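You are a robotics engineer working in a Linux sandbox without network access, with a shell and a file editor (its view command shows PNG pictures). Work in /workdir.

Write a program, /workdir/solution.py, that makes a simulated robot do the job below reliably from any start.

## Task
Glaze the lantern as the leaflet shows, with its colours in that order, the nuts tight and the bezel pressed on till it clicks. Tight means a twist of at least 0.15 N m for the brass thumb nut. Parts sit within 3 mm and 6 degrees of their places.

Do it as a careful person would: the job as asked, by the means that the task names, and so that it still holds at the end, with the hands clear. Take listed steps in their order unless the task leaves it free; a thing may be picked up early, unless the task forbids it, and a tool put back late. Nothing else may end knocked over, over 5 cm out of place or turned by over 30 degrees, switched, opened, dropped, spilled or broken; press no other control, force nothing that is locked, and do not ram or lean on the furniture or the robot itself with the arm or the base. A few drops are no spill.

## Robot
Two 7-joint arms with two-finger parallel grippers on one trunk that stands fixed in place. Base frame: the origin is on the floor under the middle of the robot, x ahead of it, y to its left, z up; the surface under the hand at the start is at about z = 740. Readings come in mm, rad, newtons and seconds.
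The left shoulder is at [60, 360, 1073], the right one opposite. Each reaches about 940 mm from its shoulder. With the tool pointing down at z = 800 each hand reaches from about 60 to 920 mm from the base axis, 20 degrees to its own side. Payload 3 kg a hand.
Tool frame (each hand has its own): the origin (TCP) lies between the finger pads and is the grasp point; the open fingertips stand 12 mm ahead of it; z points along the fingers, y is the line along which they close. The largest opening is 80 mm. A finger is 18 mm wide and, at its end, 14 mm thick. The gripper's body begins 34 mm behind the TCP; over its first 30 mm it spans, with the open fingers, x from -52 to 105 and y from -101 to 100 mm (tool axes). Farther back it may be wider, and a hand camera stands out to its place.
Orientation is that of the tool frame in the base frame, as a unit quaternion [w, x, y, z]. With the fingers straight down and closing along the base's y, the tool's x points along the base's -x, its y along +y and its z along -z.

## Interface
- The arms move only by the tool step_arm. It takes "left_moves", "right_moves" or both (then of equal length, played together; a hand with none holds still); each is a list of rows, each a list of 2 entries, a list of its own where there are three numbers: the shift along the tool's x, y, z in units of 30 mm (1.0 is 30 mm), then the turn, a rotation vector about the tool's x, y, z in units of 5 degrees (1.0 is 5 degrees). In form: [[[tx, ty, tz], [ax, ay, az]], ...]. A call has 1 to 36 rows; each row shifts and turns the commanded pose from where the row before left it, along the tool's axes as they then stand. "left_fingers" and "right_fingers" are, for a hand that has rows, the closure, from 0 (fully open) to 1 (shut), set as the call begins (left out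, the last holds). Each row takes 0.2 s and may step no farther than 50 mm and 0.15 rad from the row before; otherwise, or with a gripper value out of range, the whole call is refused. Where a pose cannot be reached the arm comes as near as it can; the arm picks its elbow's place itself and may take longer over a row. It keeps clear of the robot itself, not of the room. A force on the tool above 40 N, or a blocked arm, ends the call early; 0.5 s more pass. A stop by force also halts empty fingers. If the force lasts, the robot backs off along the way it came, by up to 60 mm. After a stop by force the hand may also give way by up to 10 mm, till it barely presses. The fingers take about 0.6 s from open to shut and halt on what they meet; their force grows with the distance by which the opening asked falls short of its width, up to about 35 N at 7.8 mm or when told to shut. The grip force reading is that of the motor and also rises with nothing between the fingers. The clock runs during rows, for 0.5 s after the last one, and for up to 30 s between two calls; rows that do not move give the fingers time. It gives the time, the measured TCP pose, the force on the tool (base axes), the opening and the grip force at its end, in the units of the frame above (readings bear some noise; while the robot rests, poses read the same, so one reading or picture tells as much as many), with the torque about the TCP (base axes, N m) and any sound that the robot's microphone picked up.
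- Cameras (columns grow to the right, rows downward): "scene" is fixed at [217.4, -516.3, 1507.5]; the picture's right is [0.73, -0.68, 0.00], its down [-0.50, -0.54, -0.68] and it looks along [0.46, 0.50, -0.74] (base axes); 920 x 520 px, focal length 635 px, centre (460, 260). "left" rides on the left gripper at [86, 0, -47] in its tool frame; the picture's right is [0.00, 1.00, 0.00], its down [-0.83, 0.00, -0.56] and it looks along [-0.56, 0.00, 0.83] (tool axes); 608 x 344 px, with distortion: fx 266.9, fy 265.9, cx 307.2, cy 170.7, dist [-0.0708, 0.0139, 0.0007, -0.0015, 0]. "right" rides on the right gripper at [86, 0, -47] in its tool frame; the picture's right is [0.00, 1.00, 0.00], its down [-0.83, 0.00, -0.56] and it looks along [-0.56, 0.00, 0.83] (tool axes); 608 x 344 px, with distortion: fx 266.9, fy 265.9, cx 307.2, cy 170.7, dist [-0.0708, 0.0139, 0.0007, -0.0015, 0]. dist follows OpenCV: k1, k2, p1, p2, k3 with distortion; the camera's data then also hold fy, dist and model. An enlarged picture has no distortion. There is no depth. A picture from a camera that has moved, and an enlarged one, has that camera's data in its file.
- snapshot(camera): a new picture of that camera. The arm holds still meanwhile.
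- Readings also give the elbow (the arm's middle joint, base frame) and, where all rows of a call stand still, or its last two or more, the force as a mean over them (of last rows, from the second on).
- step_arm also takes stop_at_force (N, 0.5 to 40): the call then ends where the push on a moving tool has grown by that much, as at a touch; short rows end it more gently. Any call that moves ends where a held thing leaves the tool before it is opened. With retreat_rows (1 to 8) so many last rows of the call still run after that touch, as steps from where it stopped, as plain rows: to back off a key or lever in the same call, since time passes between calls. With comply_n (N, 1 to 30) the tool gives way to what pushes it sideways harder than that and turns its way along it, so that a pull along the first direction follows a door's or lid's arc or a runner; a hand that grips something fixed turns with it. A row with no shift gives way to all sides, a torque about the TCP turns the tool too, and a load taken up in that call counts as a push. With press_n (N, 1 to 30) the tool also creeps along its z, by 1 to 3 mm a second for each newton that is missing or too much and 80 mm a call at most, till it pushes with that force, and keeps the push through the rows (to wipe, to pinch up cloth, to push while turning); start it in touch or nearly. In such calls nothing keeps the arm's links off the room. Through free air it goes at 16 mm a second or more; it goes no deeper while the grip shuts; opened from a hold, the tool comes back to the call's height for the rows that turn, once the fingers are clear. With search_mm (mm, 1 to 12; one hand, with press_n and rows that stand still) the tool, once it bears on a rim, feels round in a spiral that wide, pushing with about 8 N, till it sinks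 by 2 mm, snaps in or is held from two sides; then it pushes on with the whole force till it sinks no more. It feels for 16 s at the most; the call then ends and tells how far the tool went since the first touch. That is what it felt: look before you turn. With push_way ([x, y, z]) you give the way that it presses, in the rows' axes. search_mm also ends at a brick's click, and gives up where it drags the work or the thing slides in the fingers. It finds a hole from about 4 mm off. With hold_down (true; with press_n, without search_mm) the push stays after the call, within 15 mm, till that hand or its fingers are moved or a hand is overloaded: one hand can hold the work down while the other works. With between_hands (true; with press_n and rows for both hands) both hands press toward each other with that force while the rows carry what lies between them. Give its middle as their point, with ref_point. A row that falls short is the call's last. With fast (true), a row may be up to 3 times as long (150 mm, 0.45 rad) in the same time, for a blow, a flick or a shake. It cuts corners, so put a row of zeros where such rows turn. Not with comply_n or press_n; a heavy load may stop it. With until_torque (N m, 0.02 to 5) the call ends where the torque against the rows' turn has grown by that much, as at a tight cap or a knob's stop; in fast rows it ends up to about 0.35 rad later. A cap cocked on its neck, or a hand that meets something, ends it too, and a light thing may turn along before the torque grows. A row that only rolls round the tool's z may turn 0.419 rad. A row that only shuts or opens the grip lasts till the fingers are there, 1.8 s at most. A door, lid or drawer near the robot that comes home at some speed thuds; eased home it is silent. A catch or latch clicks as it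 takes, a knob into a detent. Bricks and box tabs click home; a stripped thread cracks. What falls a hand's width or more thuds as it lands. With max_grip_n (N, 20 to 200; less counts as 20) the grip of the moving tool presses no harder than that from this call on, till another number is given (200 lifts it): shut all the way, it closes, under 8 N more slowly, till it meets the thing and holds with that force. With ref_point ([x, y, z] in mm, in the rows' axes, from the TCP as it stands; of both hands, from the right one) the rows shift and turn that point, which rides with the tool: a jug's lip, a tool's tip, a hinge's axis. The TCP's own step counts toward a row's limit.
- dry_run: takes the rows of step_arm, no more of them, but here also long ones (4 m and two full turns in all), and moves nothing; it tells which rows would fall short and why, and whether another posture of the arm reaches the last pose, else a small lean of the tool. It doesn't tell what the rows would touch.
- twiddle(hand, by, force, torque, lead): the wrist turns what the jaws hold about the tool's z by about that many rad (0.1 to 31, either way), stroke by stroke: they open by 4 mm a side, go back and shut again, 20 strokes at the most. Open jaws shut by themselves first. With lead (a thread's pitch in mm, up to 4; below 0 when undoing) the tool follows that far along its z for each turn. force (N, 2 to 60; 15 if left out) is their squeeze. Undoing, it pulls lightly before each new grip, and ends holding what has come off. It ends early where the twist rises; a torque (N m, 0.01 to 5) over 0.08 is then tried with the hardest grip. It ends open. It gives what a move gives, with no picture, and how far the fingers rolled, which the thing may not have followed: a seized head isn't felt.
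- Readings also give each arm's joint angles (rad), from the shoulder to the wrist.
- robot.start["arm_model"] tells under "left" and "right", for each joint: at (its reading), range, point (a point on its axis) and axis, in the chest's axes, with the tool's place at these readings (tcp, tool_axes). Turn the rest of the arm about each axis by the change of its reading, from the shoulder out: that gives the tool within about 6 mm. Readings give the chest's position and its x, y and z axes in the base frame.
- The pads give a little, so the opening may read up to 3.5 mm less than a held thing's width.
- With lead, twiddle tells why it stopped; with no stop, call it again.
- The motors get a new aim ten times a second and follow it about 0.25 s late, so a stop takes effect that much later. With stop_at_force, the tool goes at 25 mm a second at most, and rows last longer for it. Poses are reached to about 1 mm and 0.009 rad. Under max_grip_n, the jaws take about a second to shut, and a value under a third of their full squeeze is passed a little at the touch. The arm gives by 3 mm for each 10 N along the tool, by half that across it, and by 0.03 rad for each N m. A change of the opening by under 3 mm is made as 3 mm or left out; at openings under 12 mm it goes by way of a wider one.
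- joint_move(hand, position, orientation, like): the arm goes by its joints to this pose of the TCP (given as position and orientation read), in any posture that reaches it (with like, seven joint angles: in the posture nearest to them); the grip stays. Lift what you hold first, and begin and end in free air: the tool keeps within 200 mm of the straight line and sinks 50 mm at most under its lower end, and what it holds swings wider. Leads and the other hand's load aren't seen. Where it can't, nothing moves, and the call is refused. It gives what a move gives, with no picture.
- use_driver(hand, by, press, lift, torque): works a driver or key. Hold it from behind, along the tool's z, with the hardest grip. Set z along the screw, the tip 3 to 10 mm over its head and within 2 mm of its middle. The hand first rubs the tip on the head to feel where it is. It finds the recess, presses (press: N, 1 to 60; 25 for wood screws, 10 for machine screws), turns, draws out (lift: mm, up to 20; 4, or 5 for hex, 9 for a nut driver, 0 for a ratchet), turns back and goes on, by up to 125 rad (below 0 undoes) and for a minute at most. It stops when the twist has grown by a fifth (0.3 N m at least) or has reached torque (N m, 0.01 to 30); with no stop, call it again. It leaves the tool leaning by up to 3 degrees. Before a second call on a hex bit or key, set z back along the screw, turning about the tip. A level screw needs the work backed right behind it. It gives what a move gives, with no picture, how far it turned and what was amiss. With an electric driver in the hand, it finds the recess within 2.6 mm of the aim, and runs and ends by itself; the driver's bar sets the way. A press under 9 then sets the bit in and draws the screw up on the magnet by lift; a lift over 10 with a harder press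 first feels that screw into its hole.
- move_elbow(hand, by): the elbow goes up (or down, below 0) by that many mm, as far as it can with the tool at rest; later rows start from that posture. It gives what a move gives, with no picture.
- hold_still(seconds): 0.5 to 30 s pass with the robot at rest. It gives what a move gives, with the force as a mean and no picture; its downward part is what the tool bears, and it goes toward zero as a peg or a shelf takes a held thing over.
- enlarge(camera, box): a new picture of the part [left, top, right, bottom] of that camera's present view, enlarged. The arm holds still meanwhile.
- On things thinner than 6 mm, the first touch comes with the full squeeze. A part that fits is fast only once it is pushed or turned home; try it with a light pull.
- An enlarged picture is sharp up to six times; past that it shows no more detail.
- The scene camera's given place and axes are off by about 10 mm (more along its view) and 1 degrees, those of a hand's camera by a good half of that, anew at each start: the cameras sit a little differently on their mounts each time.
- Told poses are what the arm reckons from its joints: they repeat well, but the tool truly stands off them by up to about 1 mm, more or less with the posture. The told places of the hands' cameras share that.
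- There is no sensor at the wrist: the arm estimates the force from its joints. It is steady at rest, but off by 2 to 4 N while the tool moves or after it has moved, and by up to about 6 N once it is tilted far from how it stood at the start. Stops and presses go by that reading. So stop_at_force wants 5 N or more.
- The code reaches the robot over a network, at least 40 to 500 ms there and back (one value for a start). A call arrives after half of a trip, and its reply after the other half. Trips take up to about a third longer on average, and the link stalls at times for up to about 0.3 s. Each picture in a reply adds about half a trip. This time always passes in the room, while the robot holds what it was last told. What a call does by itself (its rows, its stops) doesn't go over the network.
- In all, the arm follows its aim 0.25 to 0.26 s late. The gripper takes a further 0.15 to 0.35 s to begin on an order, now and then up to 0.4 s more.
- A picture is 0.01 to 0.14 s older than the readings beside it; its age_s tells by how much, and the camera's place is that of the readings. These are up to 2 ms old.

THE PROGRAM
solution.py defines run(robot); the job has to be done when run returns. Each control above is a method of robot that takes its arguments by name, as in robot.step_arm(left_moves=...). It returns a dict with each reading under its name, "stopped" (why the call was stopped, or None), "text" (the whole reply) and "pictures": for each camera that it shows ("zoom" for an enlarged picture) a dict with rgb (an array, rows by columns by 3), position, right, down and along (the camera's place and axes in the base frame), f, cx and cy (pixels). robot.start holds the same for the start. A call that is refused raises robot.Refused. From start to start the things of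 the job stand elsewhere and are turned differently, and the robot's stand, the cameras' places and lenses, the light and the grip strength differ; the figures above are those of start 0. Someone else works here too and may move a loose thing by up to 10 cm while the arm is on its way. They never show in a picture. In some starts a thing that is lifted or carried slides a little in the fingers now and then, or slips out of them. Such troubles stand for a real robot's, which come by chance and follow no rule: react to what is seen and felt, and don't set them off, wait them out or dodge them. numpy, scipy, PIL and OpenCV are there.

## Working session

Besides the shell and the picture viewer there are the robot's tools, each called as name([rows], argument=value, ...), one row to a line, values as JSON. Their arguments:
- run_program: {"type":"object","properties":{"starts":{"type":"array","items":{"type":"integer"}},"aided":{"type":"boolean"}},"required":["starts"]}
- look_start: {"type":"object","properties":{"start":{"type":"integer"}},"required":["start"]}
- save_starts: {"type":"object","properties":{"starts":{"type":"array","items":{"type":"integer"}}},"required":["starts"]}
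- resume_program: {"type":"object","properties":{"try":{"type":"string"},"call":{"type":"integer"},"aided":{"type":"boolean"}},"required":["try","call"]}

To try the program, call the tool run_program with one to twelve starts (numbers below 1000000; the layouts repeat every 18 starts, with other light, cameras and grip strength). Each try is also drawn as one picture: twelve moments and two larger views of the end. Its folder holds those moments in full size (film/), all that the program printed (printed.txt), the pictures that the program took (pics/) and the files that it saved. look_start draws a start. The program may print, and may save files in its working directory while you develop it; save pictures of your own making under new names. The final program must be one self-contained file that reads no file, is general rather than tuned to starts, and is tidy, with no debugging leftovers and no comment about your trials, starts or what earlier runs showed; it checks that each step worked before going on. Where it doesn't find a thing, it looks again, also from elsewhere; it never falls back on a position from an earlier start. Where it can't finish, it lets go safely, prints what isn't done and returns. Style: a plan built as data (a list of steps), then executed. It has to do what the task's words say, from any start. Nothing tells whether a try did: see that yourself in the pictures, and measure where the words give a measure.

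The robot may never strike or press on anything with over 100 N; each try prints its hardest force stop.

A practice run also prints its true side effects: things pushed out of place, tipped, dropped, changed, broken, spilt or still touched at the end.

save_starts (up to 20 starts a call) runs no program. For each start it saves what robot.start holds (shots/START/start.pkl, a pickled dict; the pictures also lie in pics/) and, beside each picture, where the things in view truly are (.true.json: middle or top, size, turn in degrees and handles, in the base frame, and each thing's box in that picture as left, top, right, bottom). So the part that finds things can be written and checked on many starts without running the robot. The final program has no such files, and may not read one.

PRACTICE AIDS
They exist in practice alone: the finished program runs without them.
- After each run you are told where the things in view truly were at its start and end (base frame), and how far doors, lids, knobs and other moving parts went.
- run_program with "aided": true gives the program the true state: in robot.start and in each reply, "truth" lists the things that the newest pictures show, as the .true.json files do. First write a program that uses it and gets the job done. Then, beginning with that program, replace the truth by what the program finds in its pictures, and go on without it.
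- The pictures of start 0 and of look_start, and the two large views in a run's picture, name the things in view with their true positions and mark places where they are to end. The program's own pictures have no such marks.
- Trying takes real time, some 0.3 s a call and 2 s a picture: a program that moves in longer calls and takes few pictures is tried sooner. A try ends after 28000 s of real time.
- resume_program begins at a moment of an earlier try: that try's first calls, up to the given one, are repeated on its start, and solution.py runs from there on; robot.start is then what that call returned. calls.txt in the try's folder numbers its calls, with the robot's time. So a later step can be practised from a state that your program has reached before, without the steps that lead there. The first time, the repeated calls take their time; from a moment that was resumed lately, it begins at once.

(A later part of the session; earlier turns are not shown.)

View /tmp/m_a.png

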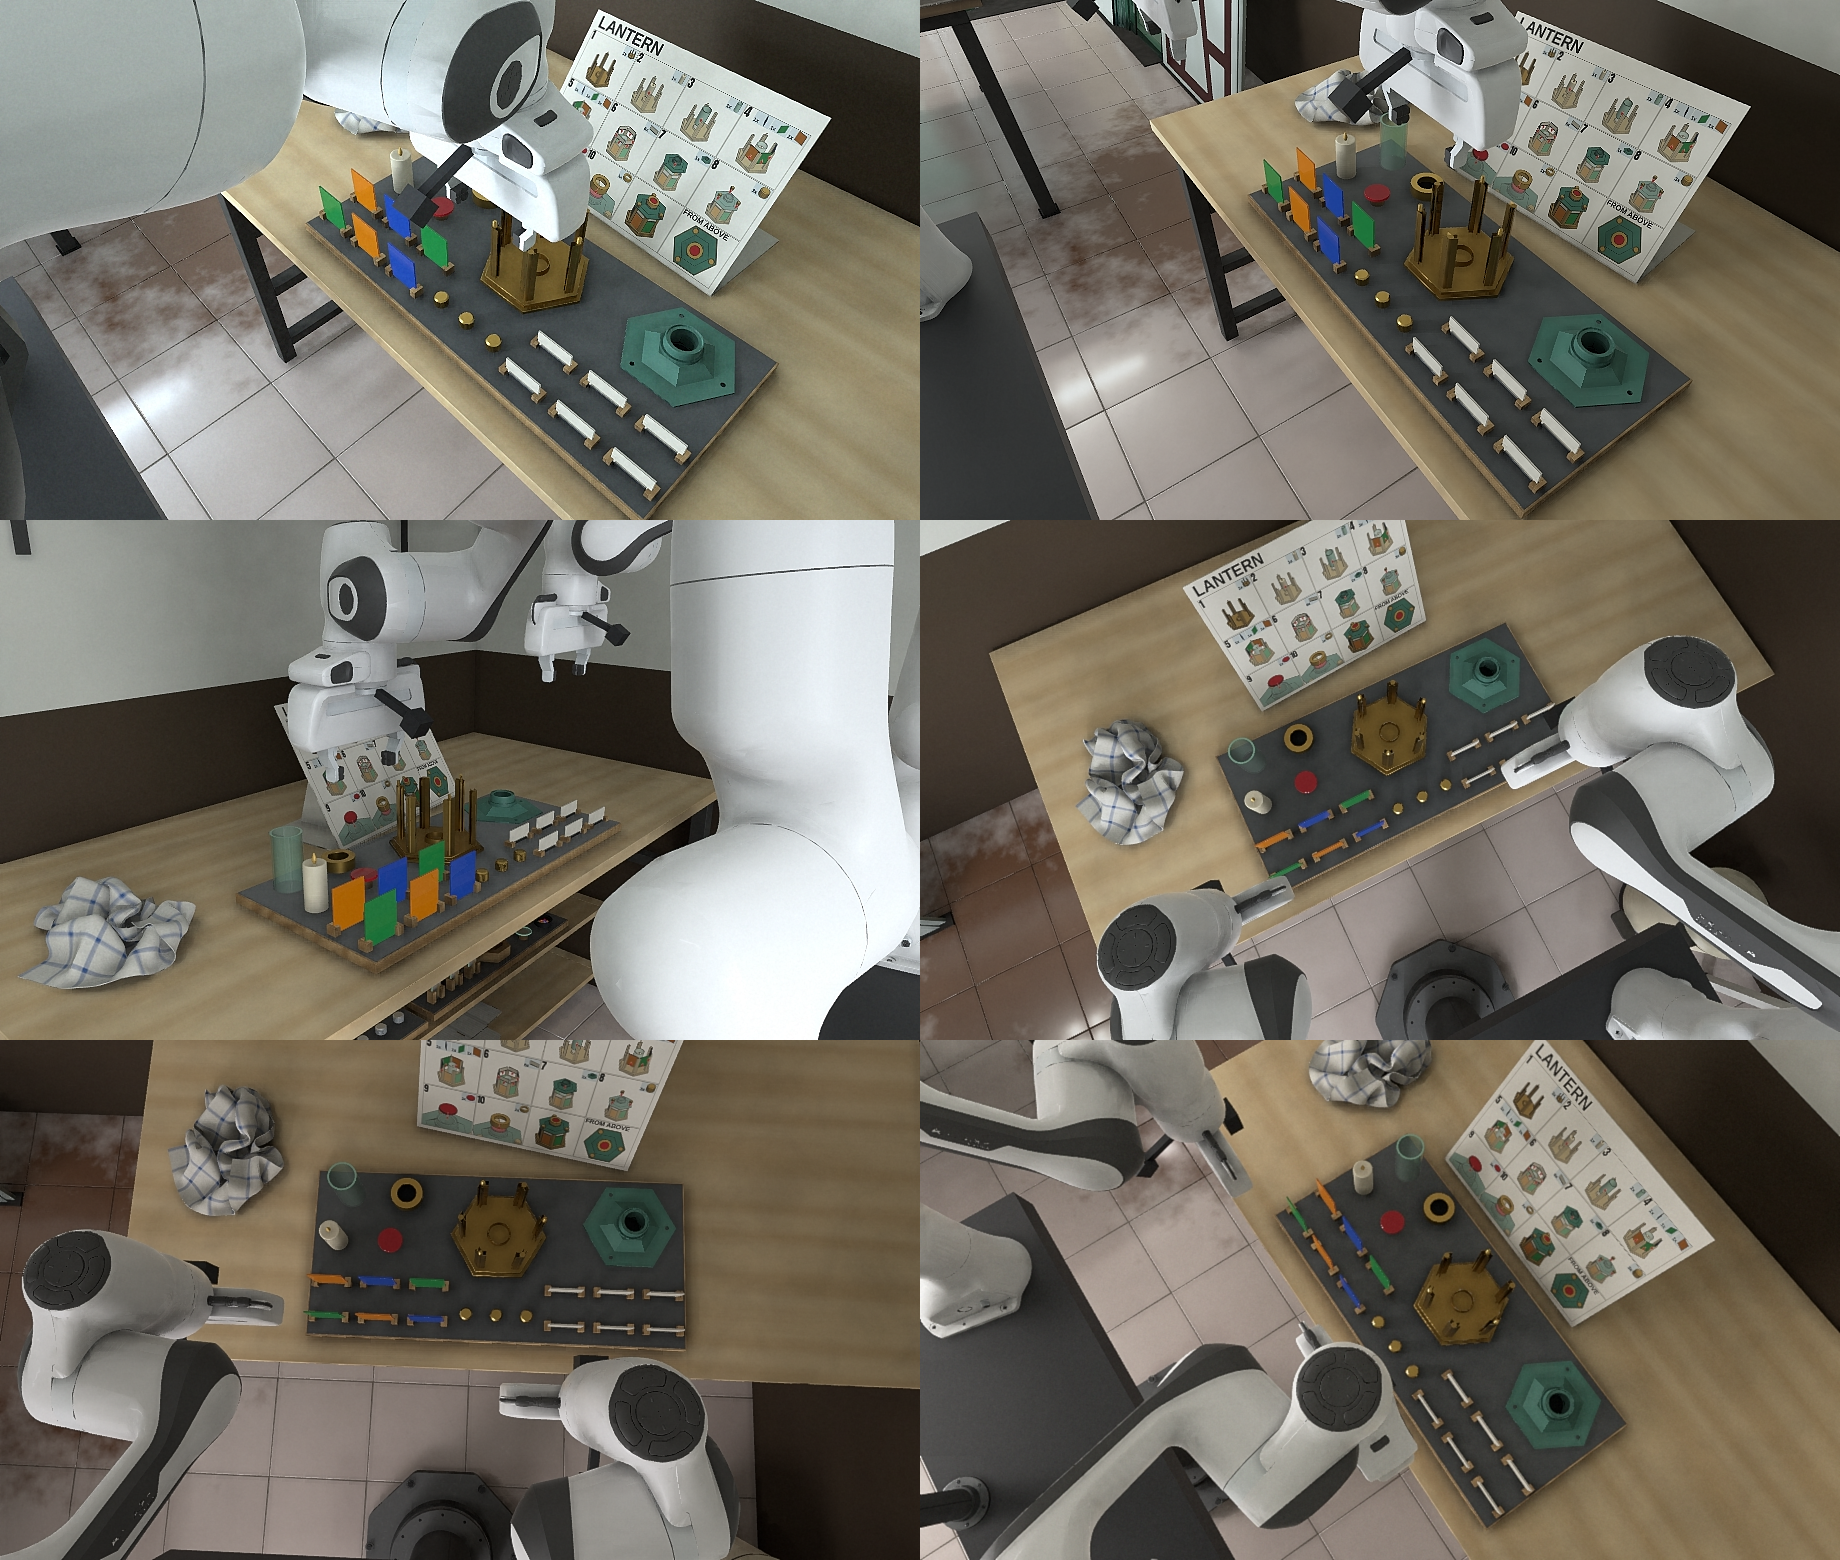

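View /tmp/m_b.png

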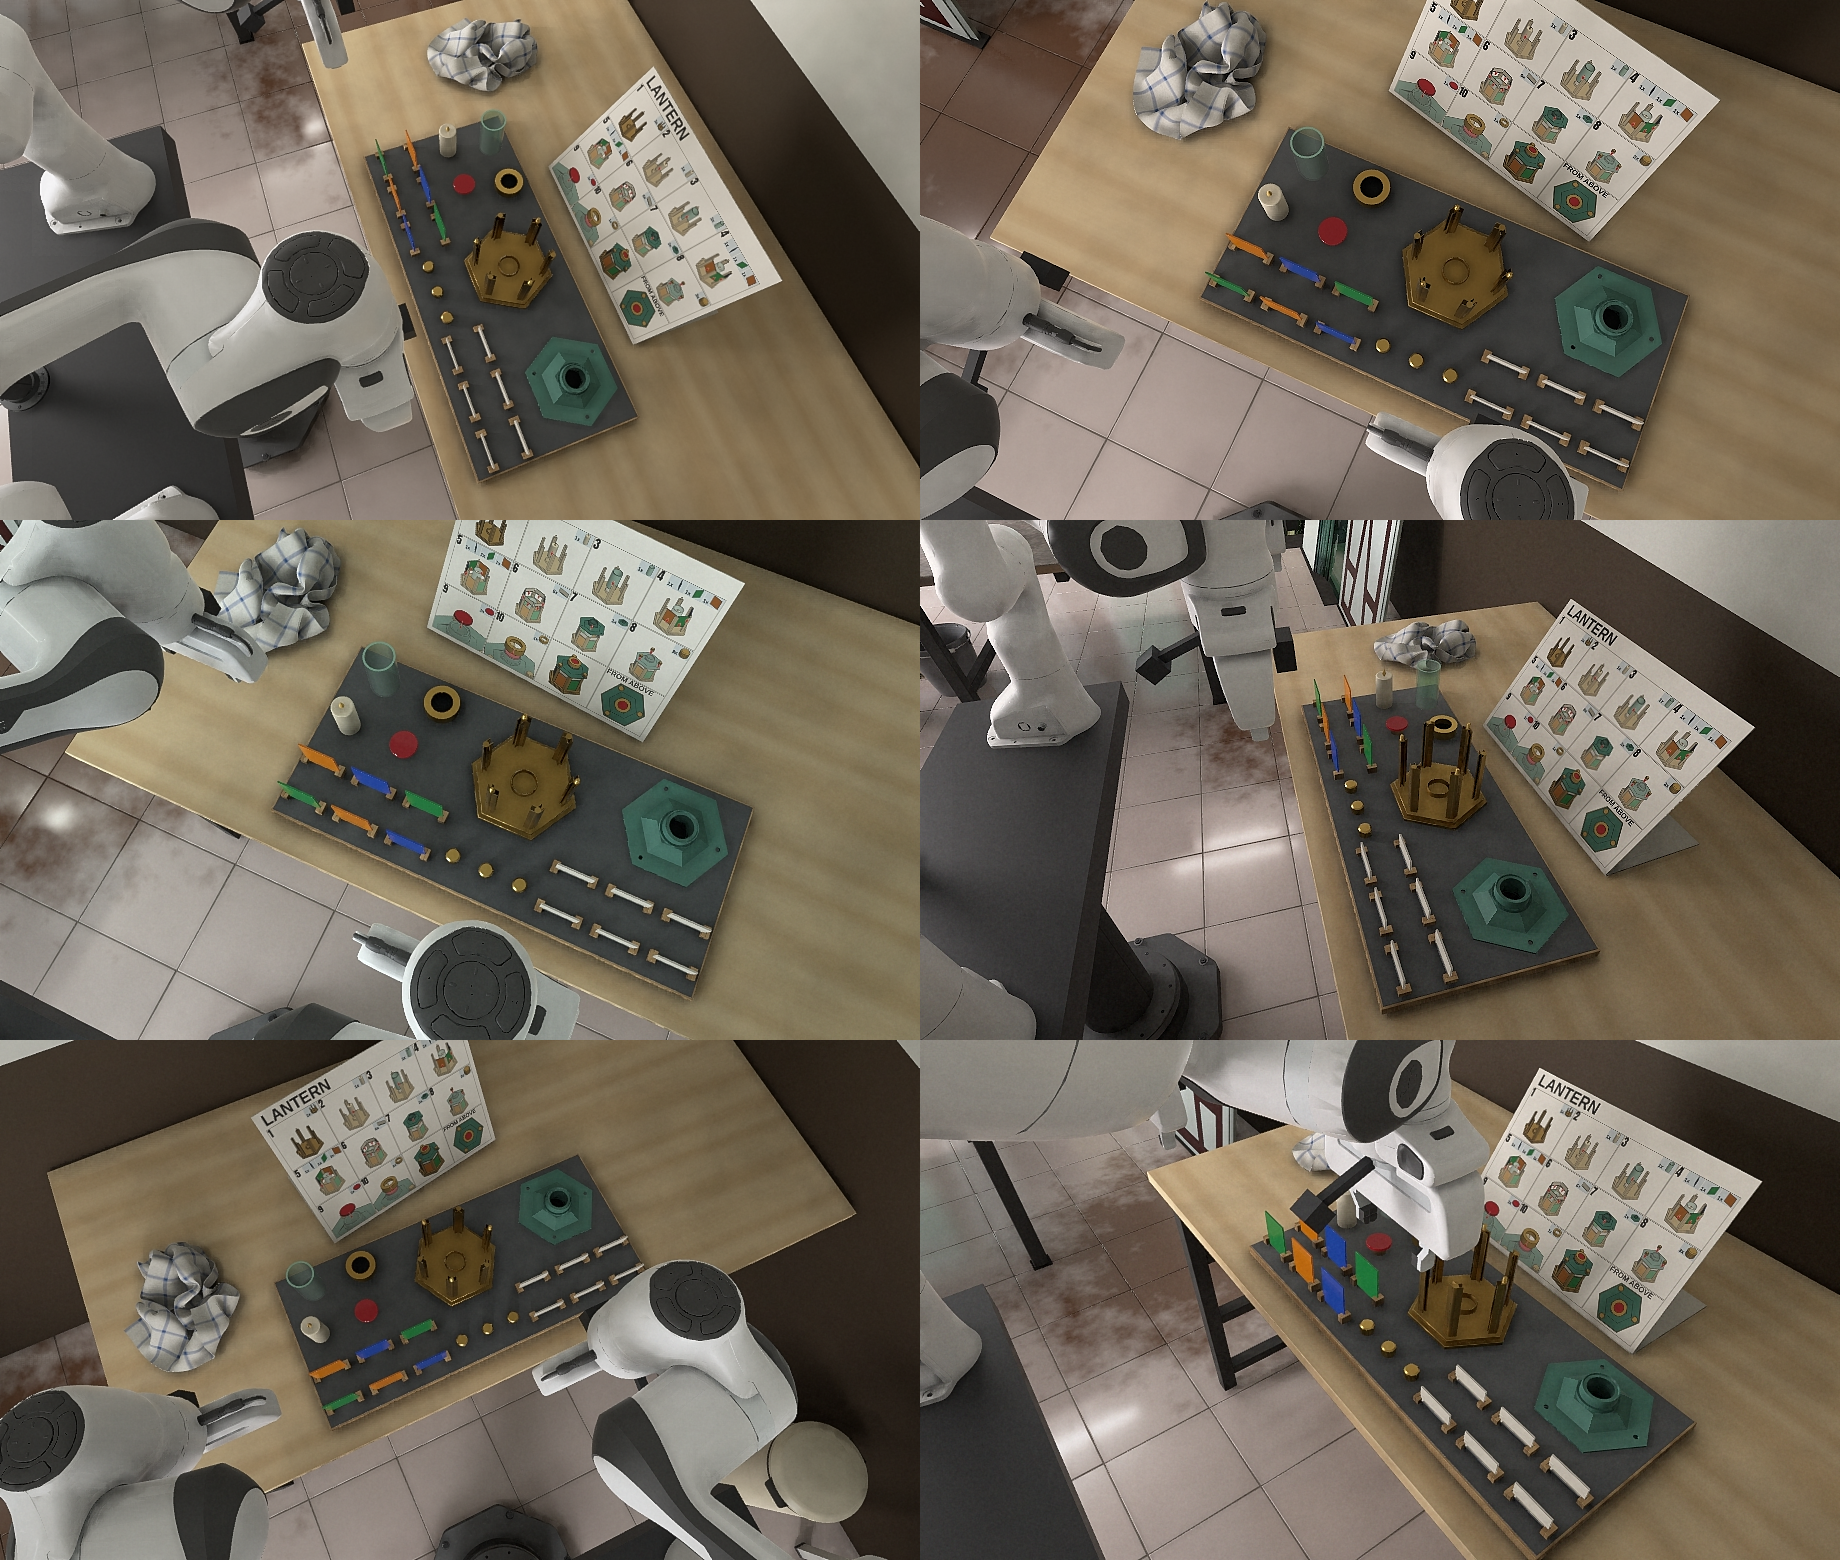

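View /tmp/m_c.png

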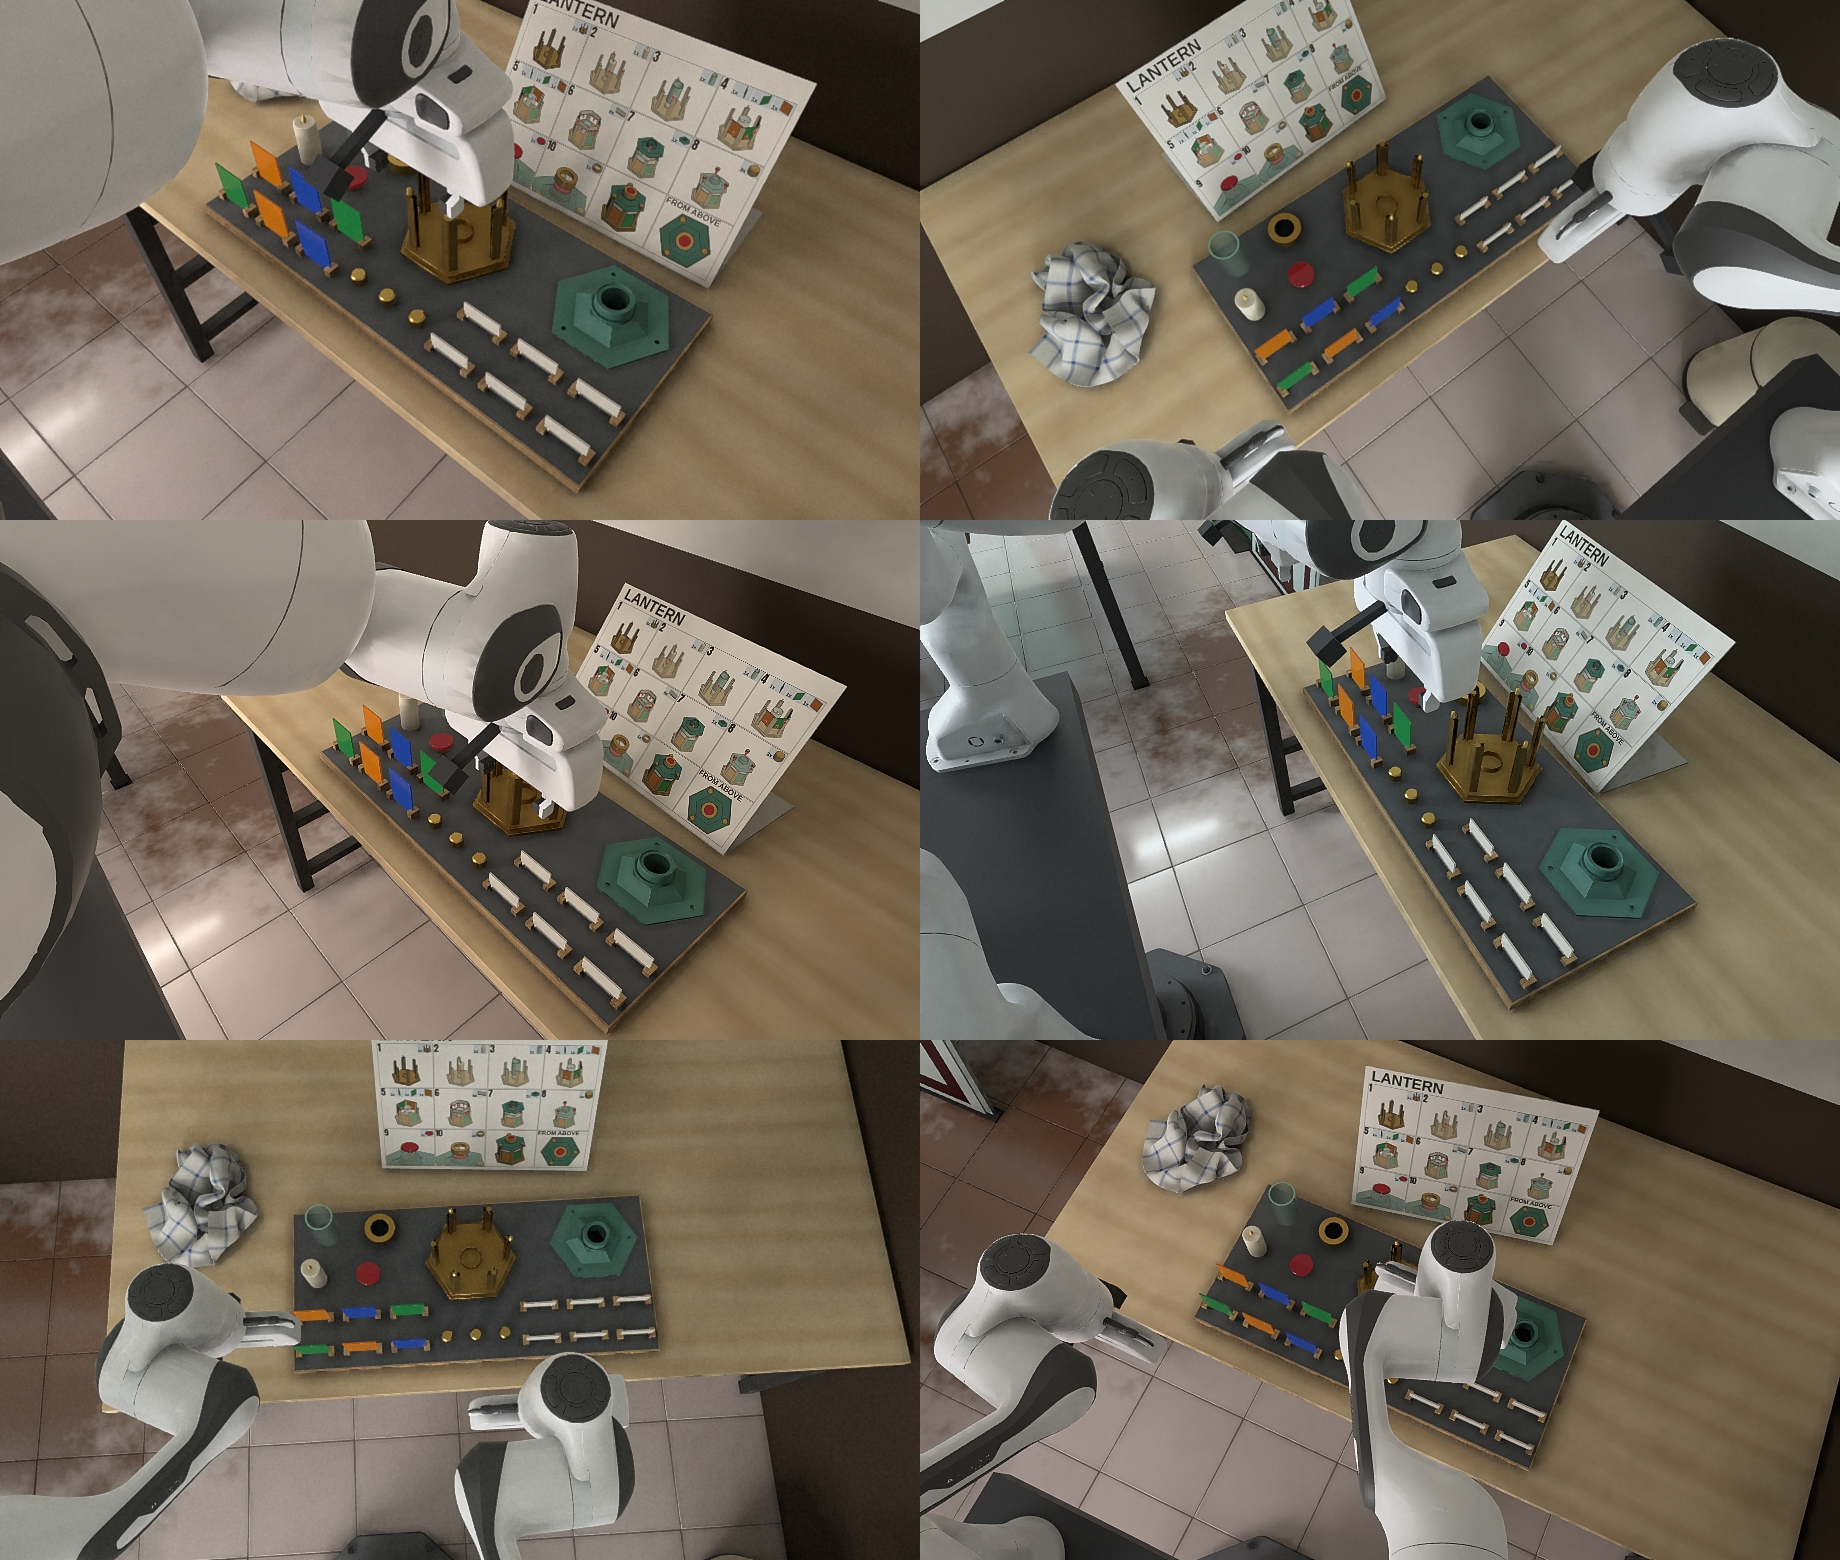

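```bash
cd /workdir; python3 -c "
import pickle,json,glob
import numpy as np
names=set()
for s in range(18):
    d=pickle.load(open(f'shots/{s}/start.pkl','rb'))
    T={}
    for f in glob.glob(f'shots/{s}/pics/*.true.json'):
        for t in json.load(open(f))['things']:
            T[(t['name'],tuple(t['centre']))]=t; names.add(t['name'])
    print(s,'L',d['left_position'],d['left_orientation'],'R',d['right_position'],d['right_orientation'],d['chest position'])
    print('   ',' '.join(f\"{k[0].split()[0][:3]+k[0].split()[-1][:2]}:{k[1][0]:.0f},{k[1][1]:.0f},{k[1][2]:.0f}/{t['yaw']:.0f}\" for k,t in sorted(T.items()) if 'frieze' not in k[0]))
print(names)
"
```

```text
0 L [501.6, 209.8, 1028.8] [-0.002, 0.002, 1.0, 0.0] R [568.3, -188.9, 1075.7] [-0.001, 0.0, 1.0, -0.001] [-0.1, -0.1, 1073.0]
    batca:750,200,805/0 blupa:605,25,795/-90 blupa:670,115,795/-90 glach:842,180,807/0 grepa:605,205,795/-90 grepa:670,25,795/-90 lanro:798,-345,779/-90 orapa:605,115,795/-90 orapa:670,205,795/-90 redro:750,100,780/0
1 L [496.9, 268.5, 1063.4] [0.0, 0.0, 1.0, 0.0] R [614.4, -175.0, 1103.6] [0.0, 0.002, 1.0, 0.002] [0.1, 0.1, 1073.2]
    batca:750,200,805/0 blupa:605,25,795/-90 blupa:670,115,795/-90 glach:842,180,807/0 grepa:605,205,795/-90 grepa:670,25,795/-90 lanro:798,-345,779/-90 orapa:605,115,795/-90 orapa:670,205,795/-90 redro:750,100,780/0
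2 L [606.0, 178.3, 1024.0] [0.0, 0.0, 1.0, 0.0] R [583.4, -262.9, 1094.9] [0.0, 0.0, 1.0, 0.0] [0.1, 0.1, 1073.0]
    batca:750,150,805/0 blupa:605,-25,795/-90 blupa:670,65,795/-90 glach:842,130,807/0 grepa:605,155,795/-90 grepa:670,-25,795/-90 lanro:798,-395,779/-90 orapa:605,65,795/-90 orapa:670,155,795/-90 redro:750,50,780/0
3 L [560.8, 214.3, 1014.7] [0.0, 0.0, 1.0, 0.0] R [558.3, -304.3, 1086.5] [0.001, 0.0, 1.0, 0.001] [0.0, -0.1, 1073.1]
    batca:750,150,805/0 blupa:605,-25,795/-90 blupa:670,65,795/-90 glach:842,130,807/0 grepa:605,155,795/-90 grepa:670,-25,795/-90 lanro:798,-395,779/-90 orapa:605,65,795/-90 orapa:670,155,795/-90 redro:750,50,780/0
4 L [572.9, 279.3, 1055.2] [0.0, 0.0, 1.0, 0.0] R [479.6, -189.4, 1081.0] [0.0, 0.0, 1.0, 0.0] [-0.1, -0.1, 1073.0]
    batca:750,200,805/0 blupa:605,25,795/-90 blupa:670,115,795/-90 glach:842,180,807/0 grepa:605,205,795/-90 grepa:670,25,795/-90 lanro:798,-345,779/-90 orapa:605,115,795/-90 orapa:670,205,795/-90 redro:750,100,780/0
5 L [537.1, 166.6, 1012.1] [0.0, 0.001, 1.0, 0.0] R [506.3, -256.4, 1035.5] [0.0, -0.001, 1.0, 0.0] [-0.0, 0.2, 1073.1]
    batca:750,100,805/0 blupa:605,-75,795/-90 blupa:670,15,795/-90 glach:842,80,807/0 grepa:605,105,795/-90 grepa:670,-75,795/-90 lanro:798,-445,779/-90 orapa:605,15,795/-90 orapa:670,105,795/-90 redro:750,0,780/0
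6 L [571.2, 261.2, 1093.5] [0.0, 0.0, 1.0, 0.0] R [501.5, -230.6, 1105.4] [0.0, 0.0, 1.0, 0.0] [0.1, 0.2, 1072.9]
    batca:750,200,805/0 blupa:605,25,795/-90 blupa:670,115,795/-90 glach:842,180,807/0 grepa:605,205,795/-90 grepa:670,25,795/-90 lanro:798,-345,779/-90 orapa:605,115,795/-90 orapa:670,205,795/-90 redro:750,100,780/0
7 L [469.4, 270.9, 1084.3] [0.0, 0.0, 1.0, 0.0] R [508.4, -182.7, 1068.8] [0.0, 0.0, 1.0, 0.0] [-0.0, 0.0, 1073.0]
    batca:750,200,805/0 blupa:605,25,795/-90 blupa:670,115,795/-90 glach:842,180,807/0 grepa:605,205,795/-90 grepa:670,25,795/-90 lanro:798,-345,779/-90 orapa:605,115,795/-90 orapa:670,205,795/-90 redro:750,100,780/0
8 L [675.2, 170.9, 1029.9] [0.0, -0.001, 1.0, 0.0] R [453.3, -284.4, 1089.6] [0.0, 0.0, 1.0, 0.0] [0.1, -0.1, 1073.0]
    batca:750,50,805/0 blupa:605,-125,795/-90 blupa:670,-35,795/-90 glach:842,30,807/0 grepa:605,55,795/-90 grepa:670,-125,795/-90 lanro:798,-495,779/-90 orapa:605,-35,795/-90 orapa:670,55,795/-90 redro:750,-50,780/0
9 L [562.2, 321.5, 1062.6] [-0.001, 0.0, 1.0, 0.0] R [485.9, -209.6, 1092.6] [0.0, 0.0, 1.0, 0.0] [0.0, -0.0, 1073.1]
    batca:750,200,805/0 blupa:605,25,795/-90 blupa:670,115,795/-90 glach:842,180,807/0 grepa:605,205,795/-90 grepa:670,25,795/-90 lanro:798,-345,779/-90 orapa:605,115,795/-90 orapa:670,205,795/-90 redro:750,100,780/0
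10 L [582.9, 215.2, 1095.9] [0.0, 0.0, 1.0, 0.0] R [474.4, -273.5, 1086.0] [0.0, 0.0, 1.0, 0.0] [0.1, 0.1, 1073.0]
    batca:750,100,805/0 blupa:605,-75,795/-90 blupa:670,15,795/-90 glach:842,80,807/0 grepa:605,105,795/-90 grepa:670,-75,795/-90 lanro:798,-445,779/-90 orapa:605,15,795/-90 orapa:670,105,795/-90 redro:750,0,780/0
11 L [462.0, 300.5, 1031.0] [0.0, 0.0, 1.0, 0.0] R [550.7, -138.0, 1079.4] [0.0, -0.001, 1.0, 0.0] [-0.1, 0.0, 1073.1]
    batca:750,250,805/0 blupa:605,75,795/-90 blupa:670,165,795/-90 glach:842,230,807/0 grepa:605,255,795/-90 grepa:670,75,795/-90 lanro:798,-295,779/-90 orapa:605,165,795/-90 orapa:670,255,795/-90 redro:750,150,780/0
12 L [478.2, 261.1, 1057.1] [0.002, 0.0, 1.0, 0.0] R [574.5, -162.9, 1088.0] [0.0, 0.0, 1.0, 0.0] [-0.1, -0.0, 1073.1]
    batca:750,250,805/0 blupa:605,75,795/-90 blupa:670,165,795/-90 glach:842,230,807/0 grepa:605,255,795/-90 grepa:670,75,795/-90 lanro:798,-295,779/-90 orapa:605,165,795/-90 orapa:670,255,795/-90 redro:750,150,780/0
13 L [547.7, 387.3, 1060.9] [0.0, 0.0, 1.0, 0.0] R [531.7, -153.1, 1095.3] [0.001, -0.001, 1.0, 0.0] [-0.2, -0.1, 1072.8]
    batca:800,250,805/0 blupa:655,75,795/-90 blupa:720,165,795/-90 glach:892,230,807/0 grepa:655,255,795/-90 grepa:720,75,795/-90 lanro:848,-295,779/-90 orapa:655,165,795/-90 orapa:720,255,795/-90 redro:800,150,780/0
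14 L [623.9, 310.4, 1052.6] [0.0, 0.0, 1.0, 0.0] R [584.4, -198.9, 1019.0] [0.0, 0.0, 1.0, 0.0] [0.1, -0.0, 1073.1]
    batca:750,250,805/0 blupa:605,75,795/-90 blupa:670,165,795/-90 glach:842,230,807/0 grepa:605,255,795/-90 grepa:670,75,795/-90 lanro:798,-295,779/-90 orapa:605,165,795/-90 orapa:670,255,795/-90 redro:750,150,780/0
15 L [558.6, 229.2, 1012.5] [0.0, 0.0, 1.0, 0.0] R [560.8, -226.7, 1090.7] [0.0, -0.001, 1.0, 0.0] [-0.0, -0.1, 1072.9]
    batca:750,150,805/0 blupa:605,-25,795/-90 blupa:670,65,795/-90 glach:842,130,807/0 grepa:605,155,795/-90 grepa:670,-25,795/-90 lanro:798,-395,779/-90 orapa:605,65,795/-90 orapa:670,155,795/-90 redro:750,50,780/0
16 L [568.9, 109.3, 1072.5] [0.0, 0.0, 1.0, 0.0] R [432.4, -320.5, 1117.9] [0.0, 0.0, 1.0, 0.0] [-0.1, 0.0, 1072.9]
    batca:750,50,805/0 blupa:605,-125,795/-90 blupa:670,-35,795/-90 glach:842,30,807/0 grepa:605,55,795/-90 grepa:670,-125,795/-90 lanro:798,-495,779/-90 orapa:605,-35,795/-90 orapa:670,55,795/-90 redro:750,-50,780/0
17 L [445.3, 269.6, 1102.6] [0.0, 0.0, 1.0, 0.0] R [666.4, -151.2, 1083.6] [0.0, 0.0, 1.0, 0.0] [0.0, -0.0, 1072.7]
    batca:750,250,805/0 blupa:605,75,795/-90 blupa:670,165,795/-90 glach:842,230,807/0 grepa:605,255,795/-90 grepa:670,75,795/-90 lanro:798,-295,779/-90 orapa:605,165,795/-90 orapa:670,255,795/-90 redro:750,150,780/0
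{'glass chimney', 'green lantern pane', 'blue lantern pane', 'orange lantern pane', 'battery candle', 'leaded frieze', 'red glass roundel', 'lantern roof'}
```

```bash
mkdir -p /workdir/dev; cd /workdir; cat > dev/base.py <<'EOF'
import numpy as np, cv2, pickle, time
from scipy.spatial.transform import Rotation as Rot

def rz(a): return Rot.from_euler('z', a, degrees=True).as_matrix()
def ry(a): return Rot.from_euler('y', a, degrees=True).as_matrix()
def rx(a): return Rot.from_euler('x', a, degrees=True).as_matrix()
DOWN = np.diag([-1., 1., -1.])
CAM_P = np.array([86., 0, -47])
def quat(q): return Rot.from_quat([q[1], q[2], q[3], q[0]]).as_matrix()

class Arm:
    def __init__(s, robot, side):
        s.robot, s.side = robot, side
        s.take(robot.start)
    def take(s, r):
        s.r = r
        s.p = np.array(r[s.side + '_position'], float)
        s.R = quat(r[s.side + '_orientation'])
        return r
    def rows(s, way, step=45., turn=0.14):
        p, R = s.p, s.R
        out = []
        for q, Q in way:
            q = np.array(q, float)
            w = Rot.from_matrix(R.T @ Q).as_rotvec()
            n = int(max(1, np.ceil(np.linalg.norm(q - p) / step), np.ceil(np.linalg.norm(w) / turn)))
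            d = (q - p) / n
            for i in range(n):
                out.append([list(R.T @ d / 30), list(np.degrees(w / n) / 5)])
                R = R @ Rot.from_rotvec(w / n).as_matrix()
            p = q
        return out
    def go(s, p, R=None, fingers=None, step=45., still=1, **kw):
        R = s.R if R is None else R
        rows = s.rows([(p, R)], step) + [[[0,0,0],[0,0,0]]] * still
        while rows:
            a = {s.side + '_moves': rows[:36]}
            if fingers is not None: a[s.side + '_fingers'] = fingers
            r = s.take(s.robot.step_arm(**a, **kw))
            rows = rows[36:]
            if r['stopped']: print('STOPPED', r['stopped']); break
        return r
    def log(s, tag=''):
        r = s.r; k = s.side
        print(tag, 't', r['t'], 'p', s.p, 'rot', np.round(Rot.from_matrix(s.R @ DOWN.T).as_euler('xyz', degrees=True), 2), 'F', r[k+'_wrist_force'], 'T', r[k+'_wrist_torque'], 'gap', r[k+'_finger_gap'], 'grip', r[k+'_grasp_force'], 'J', r[k+'_joint angles'], 'stop', r['stopped'])

def save(name, pic):
    cv2.imwrite(name + '.png', pic['rgb'][:, :, ::-1])
    pickle.dump(pic, open(name + '.pkl', 'wb'))
EOF
cat > dev/e1.py <<'EOF'
def run(robot):
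    print([a for a in dir(robot) if not a.startswith('_')])
    print(robot.start.get('truth'))
    L, Rr = Arm(robot, 'left'), Arm(robot, 'right')
    t0=time.time()
    r = Rr.go([760, -110, 1010], ry(-25) @ DOWN)
    print(r['text']); print(r.keys(), r['pictures'].keys(), time.time()-t0)
    Rr.log()
    r = robot.snapshot(camera='right'); print(r['text']); save('leaf', r['pictures']['right'])
    for i, (x, y) in enumerate([(100, 0), (300, 0), (100, 115), (300, 115), (100, 229), (300, 229)]):
        r = robot.enlarge(camera='right', box=[x, y, x + 204, y + 115])
        if i == 0: print(r['text'], {k: (v.shape if k == 'rgb' else v) for k, v in r['pictures']['zoom'].items()})
        save(f'leaf{i}', r['pictures']['zoom'])
    print(time.time()-t0)
    r = Rr.go([760, -110, 1000], DOWN)
    Rr.log()
    r = robot.snapshot(camera='right'); save('frame', r['pictures']['right'])
    r = robot.enlarge(camera='right', box=[180, 30, 428, 230]); save('framez', r['pictures']['zoom'])
EOF
cat dev/base.py dev/e1.py > solution.py
```

```text
(no output)
```

run_program(starts=[0], aided=true)

```text
start 0: the program ran to its end; ended at 5 s after 11 calls; force stops 0; side effects: none; picture: runs/002_start0/film.png
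truly, at the start (base frame, mm): battery candle middle [750.0, 200.0, 805.0], turned 0.0 degrees; glass chimney middle [842.0, 180.0, 807.0], turned 0.0 degrees; orange lantern pane middle [670.0, 205.0, 795.0], turned -90.0 degrees; leaded frieze middle [670.0, -405.0, 775.0], turned -90.0 degrees; green lantern pane middle [670.0, 25.0, 795.0], turned -90.0 degrees; leaded frieze middle [670.0, -225.0, 775.0], turned -90.0 degrees; blue lantern pane middle [670.0, 115.0, 795.0], turned -90.0 degrees; leaded frieze middle [670.0, -315.0, 775.0], turned -90.0 degrees; orange lantern pane middle [605.0, 115.0, 795.0], turned -90.0 degrees; leaded frieze middle [605.0, -315.0, 775.0], turned -90.0 degrees; green lantern pane middle [605.0, 205.0, 795.0], turned -90.0 degrees; leaded frieze middle [605.0, -405.0, 775.0], turned -90.0 degrees; blue lantern pane middle [605.0, 25.0, 795.0], turned -90.0 degrees; leaded frieze middle [605.0, -225.0, 775.0], turned -90.0 degrees; lantern roof middle [798.0, -345.0, 779.0], turned -90.0 degrees; red glass roundel middle [750.0, 100.0, 780.0], turned 0.0 degrees
truly, at the end (base frame, mm): battery candle middle [750.0, 200.0, 805.0], turned 0.0 degrees; glass chimney middle [842.0, 180.0, 807.0], turned 0.0 degrees; orange lantern pane middle [670.0, 205.0, 795.0], turned -90.0 degrees; leaded frieze middle [670.0, -405.0, 775.0], turned -90.0 degrees; green lantern pane middle [670.0, 25.0, 795.0], turned -90.0 degrees; leaded frieze middle [670.0, -225.0, 775.0], turned -90.0 degrees; blue lantern pane middle [670.0, 115.0, 795.0], turned -90.0 degrees; leaded frieze middle [670.0, -315.0, 775.0], turned -90.0 degrees; orange lantern pane middle [605.0, 115.0, 795.0], turned -90.0 degrees; leaded frieze middle [605.0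, -315.0, 775.0], turned -90.0 degrees; green lantern pane middle [605.0, 205.0, 795.0], turned -90.0 degrees; leaded frieze middle [605.0, -405.0, 775.0], turned -90.0 degrees; blue lantern pane middle [605.0, 25.0, 795.0], turned -90.0 degrees; leaded frieze middle [605.0, -225.0, 775.0], turned -90.0 degrees; lantern roof middle [798.0, -345.0, 779.0], turned -90.0 degrees; red glass roundel middle [750.0, 100.0, 780.0], turned 0.0 degrees
0], 'size': [60.0, 3.0, 70.0], 'yaw': -90.0, 'tilt': 0, 'foot_top_z': [760.0, 830.0]}, {'name': 'leaded frieze', 'centre': [605.0, -225.0, 775.0], 'size': [60.0, 5.0, 30.0], 'yaw': -90.0, 'tilt': 0, 'foot_top_z': [760.0, 790.0]}, {'name': 'lantern roof', 'centre': [798.0, -345.0, 779.0], 'size': [174.0, 151.0, 38.0], 'yaw': -90.0, 'tilt': 0, 'foot_top_z': [760.0, 798.0]}, {'name': 'red glass roundel', 'centre': [750.0, 100.0, 780.0], 'size': [45.0, 45.0, 5.0], 'yaw': 0.0, 'tilt': 0, 'foot_top_z': [778.0, 783.0]}]
t: 2.0
left_position: [501.6, 210.1, 1028.9]
left_orientation: [-0.002, 0.001, 1.0, 0.0]
left_wrist_force: [0.8, 0.5, -1.2]
left_wrist_torque: [-0.05, 0.14, -0.02]
left_finger_gap: 79.9
left_grasp_force: 0.2
left_joint angles: [0.22, -0.19, 0.105, 2.4, 0.024, 0.935, 0.305]
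left_elbow: [78.2, 347.0, 1399.0]
right_position: [759.8, -109.5, 1010.2]
right_orientation: [0.216, -0.002, 0.976, 0.001]
right_wrist_force: [-0.7, 0.1, -1.9]
right_wrist_torque: [-0.15, -0.18, 0.05]
right_finger_gap: 79.9
right_grasp_force: 0.0
right_joint angles: [0.307, 0.478, 0.058, 1.695, -0.314, 0.578, 0.579]
right_elbow: [267.0, -289.9, 1316.1]
right joints allow a turn about the tool's z of: [2.094, -4.538]
chest position: [-0.2, -0.1, 1073.0]
chest axes: [[1.0, 0.0001, 0.0001], [-0.0001, 1.0, 0.0], [-0.0001, 0.0, 1.0]]
dict_keys(['stopped', 'text', 't', 'left_position', 'left_orientation', 'left_wrist_force', 'left_wrist_torque', 'left_finger_gap', 'left_grasp_force', 'left_joint angles', 'left_elbow', 'right_position', 'right_orientation', 'right_wrist_force', 'right_wrist_torque', 'right_finger_gap', 'right_grasp_force', 'right_joint angles', 'right_elbow', "right joints allow a turn about the tool's z of", 'chest position', 'chest axes', 'truth', 'pictures']) dict_keys([]) 2.2259387969970703
 t 2.0 p [ 759.8 -109.5 1010.2] rot [  0.07 -24.96   0.22] F [-0.7, 0.1, -1.9] T [-0.15, -0.18, 0.05] gap 79.9 grip 0.0 J [0.307, 0.478, 0.058, 1.695, -0.314, 0.578, 0.579] stop None
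taken
2.73 times; it has an f, cx and cy of its own {'position': array([ 662.5, -109.8, 1017.3]), 'right': array([-0.002 ,  1.    ,  0.0028]), 'down': array([ 0.5105, -0.0014,  0.8598]), 'along': array([ 0.8598,  0.0031, -0.5105]), 'f': 728.2, 'cx': 608.8, 'cy': 498.7, 'age_s': 0.032, 'rgb': (346, 608, 3)}
8.41140079498291
 t 4.8 p [ 760.6 -110.6 1000.7] rot [ 0.   -0.23 -0.23] F [1.0, -0.1, 0.0] T [-0.02, 0.33, -0.06] gap 79.9 grip 0.1 J [0.243, 0.702, 0.148, 1.225, -0.103, 1.218, 0.394] stop None
```

```bash
cd /workdir; ls -R runs/002_start0 | head -60; cat runs/002_start0/calls.txt; head -c 600 runs/002_start0/printed.txt
```

```text
runs/002_start0:
calls.txt
film
film.png
frame.pkl
frame.png
framez.pkl
framez.png
leaf.pkl
leaf.png
leaf0.pkl
leaf0.png
leaf1.pkl
leaf1.png
leaf2.pkl
leaf2.png
leaf3.pkl
leaf3.png
leaf4.pkl
leaf4.png
leaf5.pkl
leaf5.png
pics
printed.txt
solution.py

runs/002_start0/film:
00_0s.png
01_0s.png
02_0s.png
03_5s.png
04_5s.png
05_5s.png
06_5s.png
07_5s.png
08_5s.png
09_5s.png
10_5s.png
11_5s.png

runs/002_start0/pics:
000_left.json
000_left.png
000_right.json
000_right.png
000_scene.json
000_scene.png
002_right.json
002_right.png
003_zoom.json
003_zoom.png
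004_zoom.json
004_zoom.png
005_zoom.json
005_zoom.png
006_zoom.json
006_zoom.png
007_zoom.json
007_zoom.png
008_zoom.json
1 2.0 s step_arm
2 2.1 s snapshot
3 2.2 s enlarge
4 2.4 s enlarge
5 2.6 s enlarge
6 2.8 s enlarge
7 2.9 s enlarge
8 3.1 s enlarge
9 4.8 s step_arm
10 4.9 s snapshot
11 5.1 s enlarge
['Refused', 'start']
[{'name': 'battery candle', 'centre': [750.0, 200.0, 805.0], 'size': [36.0, 36.0, 91.0], 'yaw': 0.0, 'tilt': 0, 'foot_top_z': [760.0, 851.0]}, {'name': 'glass chimney', 'centre': [842.0, 180.0, 807.0], 'size': [51.0, 51.0, 95.0], 'yaw': 0.0, 'tilt': 0, 'foot_top_z': [760.0, 855.0]}, {'name': 'orange lantern pane', 'centre': [670.0, 205.0, 795.0], 'size': [60.0, 3.0, 70.0], 'yaw': -90.0, 'tilt': 0, 'foot_top_z': [760.0, 830.0]}, {'name': 'leaded frieze', 'centre': [670.0, -405.0, 775.0], 'size': [60.0, 5.0, 30.0], 'yaw': -90.0, 'tilt': 0, 'foot_top_z': [760.0, 790.0]}, {'na
```

View /workdir/runs/002_start0/leaf.png

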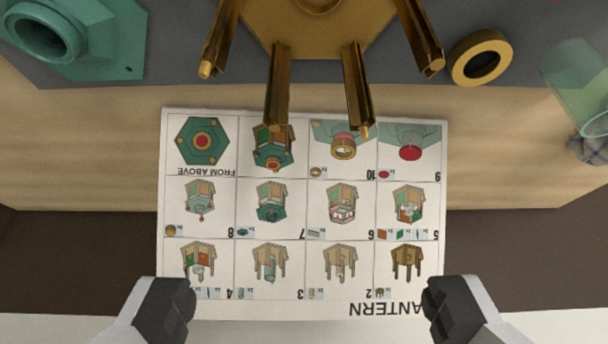

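```bash
cd /workdir/runs/002_start0; python3 -c "
from PIL import Image
W=Image.new('RGB',(1216,346*3))
for i in range(6): W.paste(Image.open(f'leaf{i}.png'),((i%2)*608,(i//2)*346))
W.save('/tmp/a.png')
"
```

```text
(no output)
```

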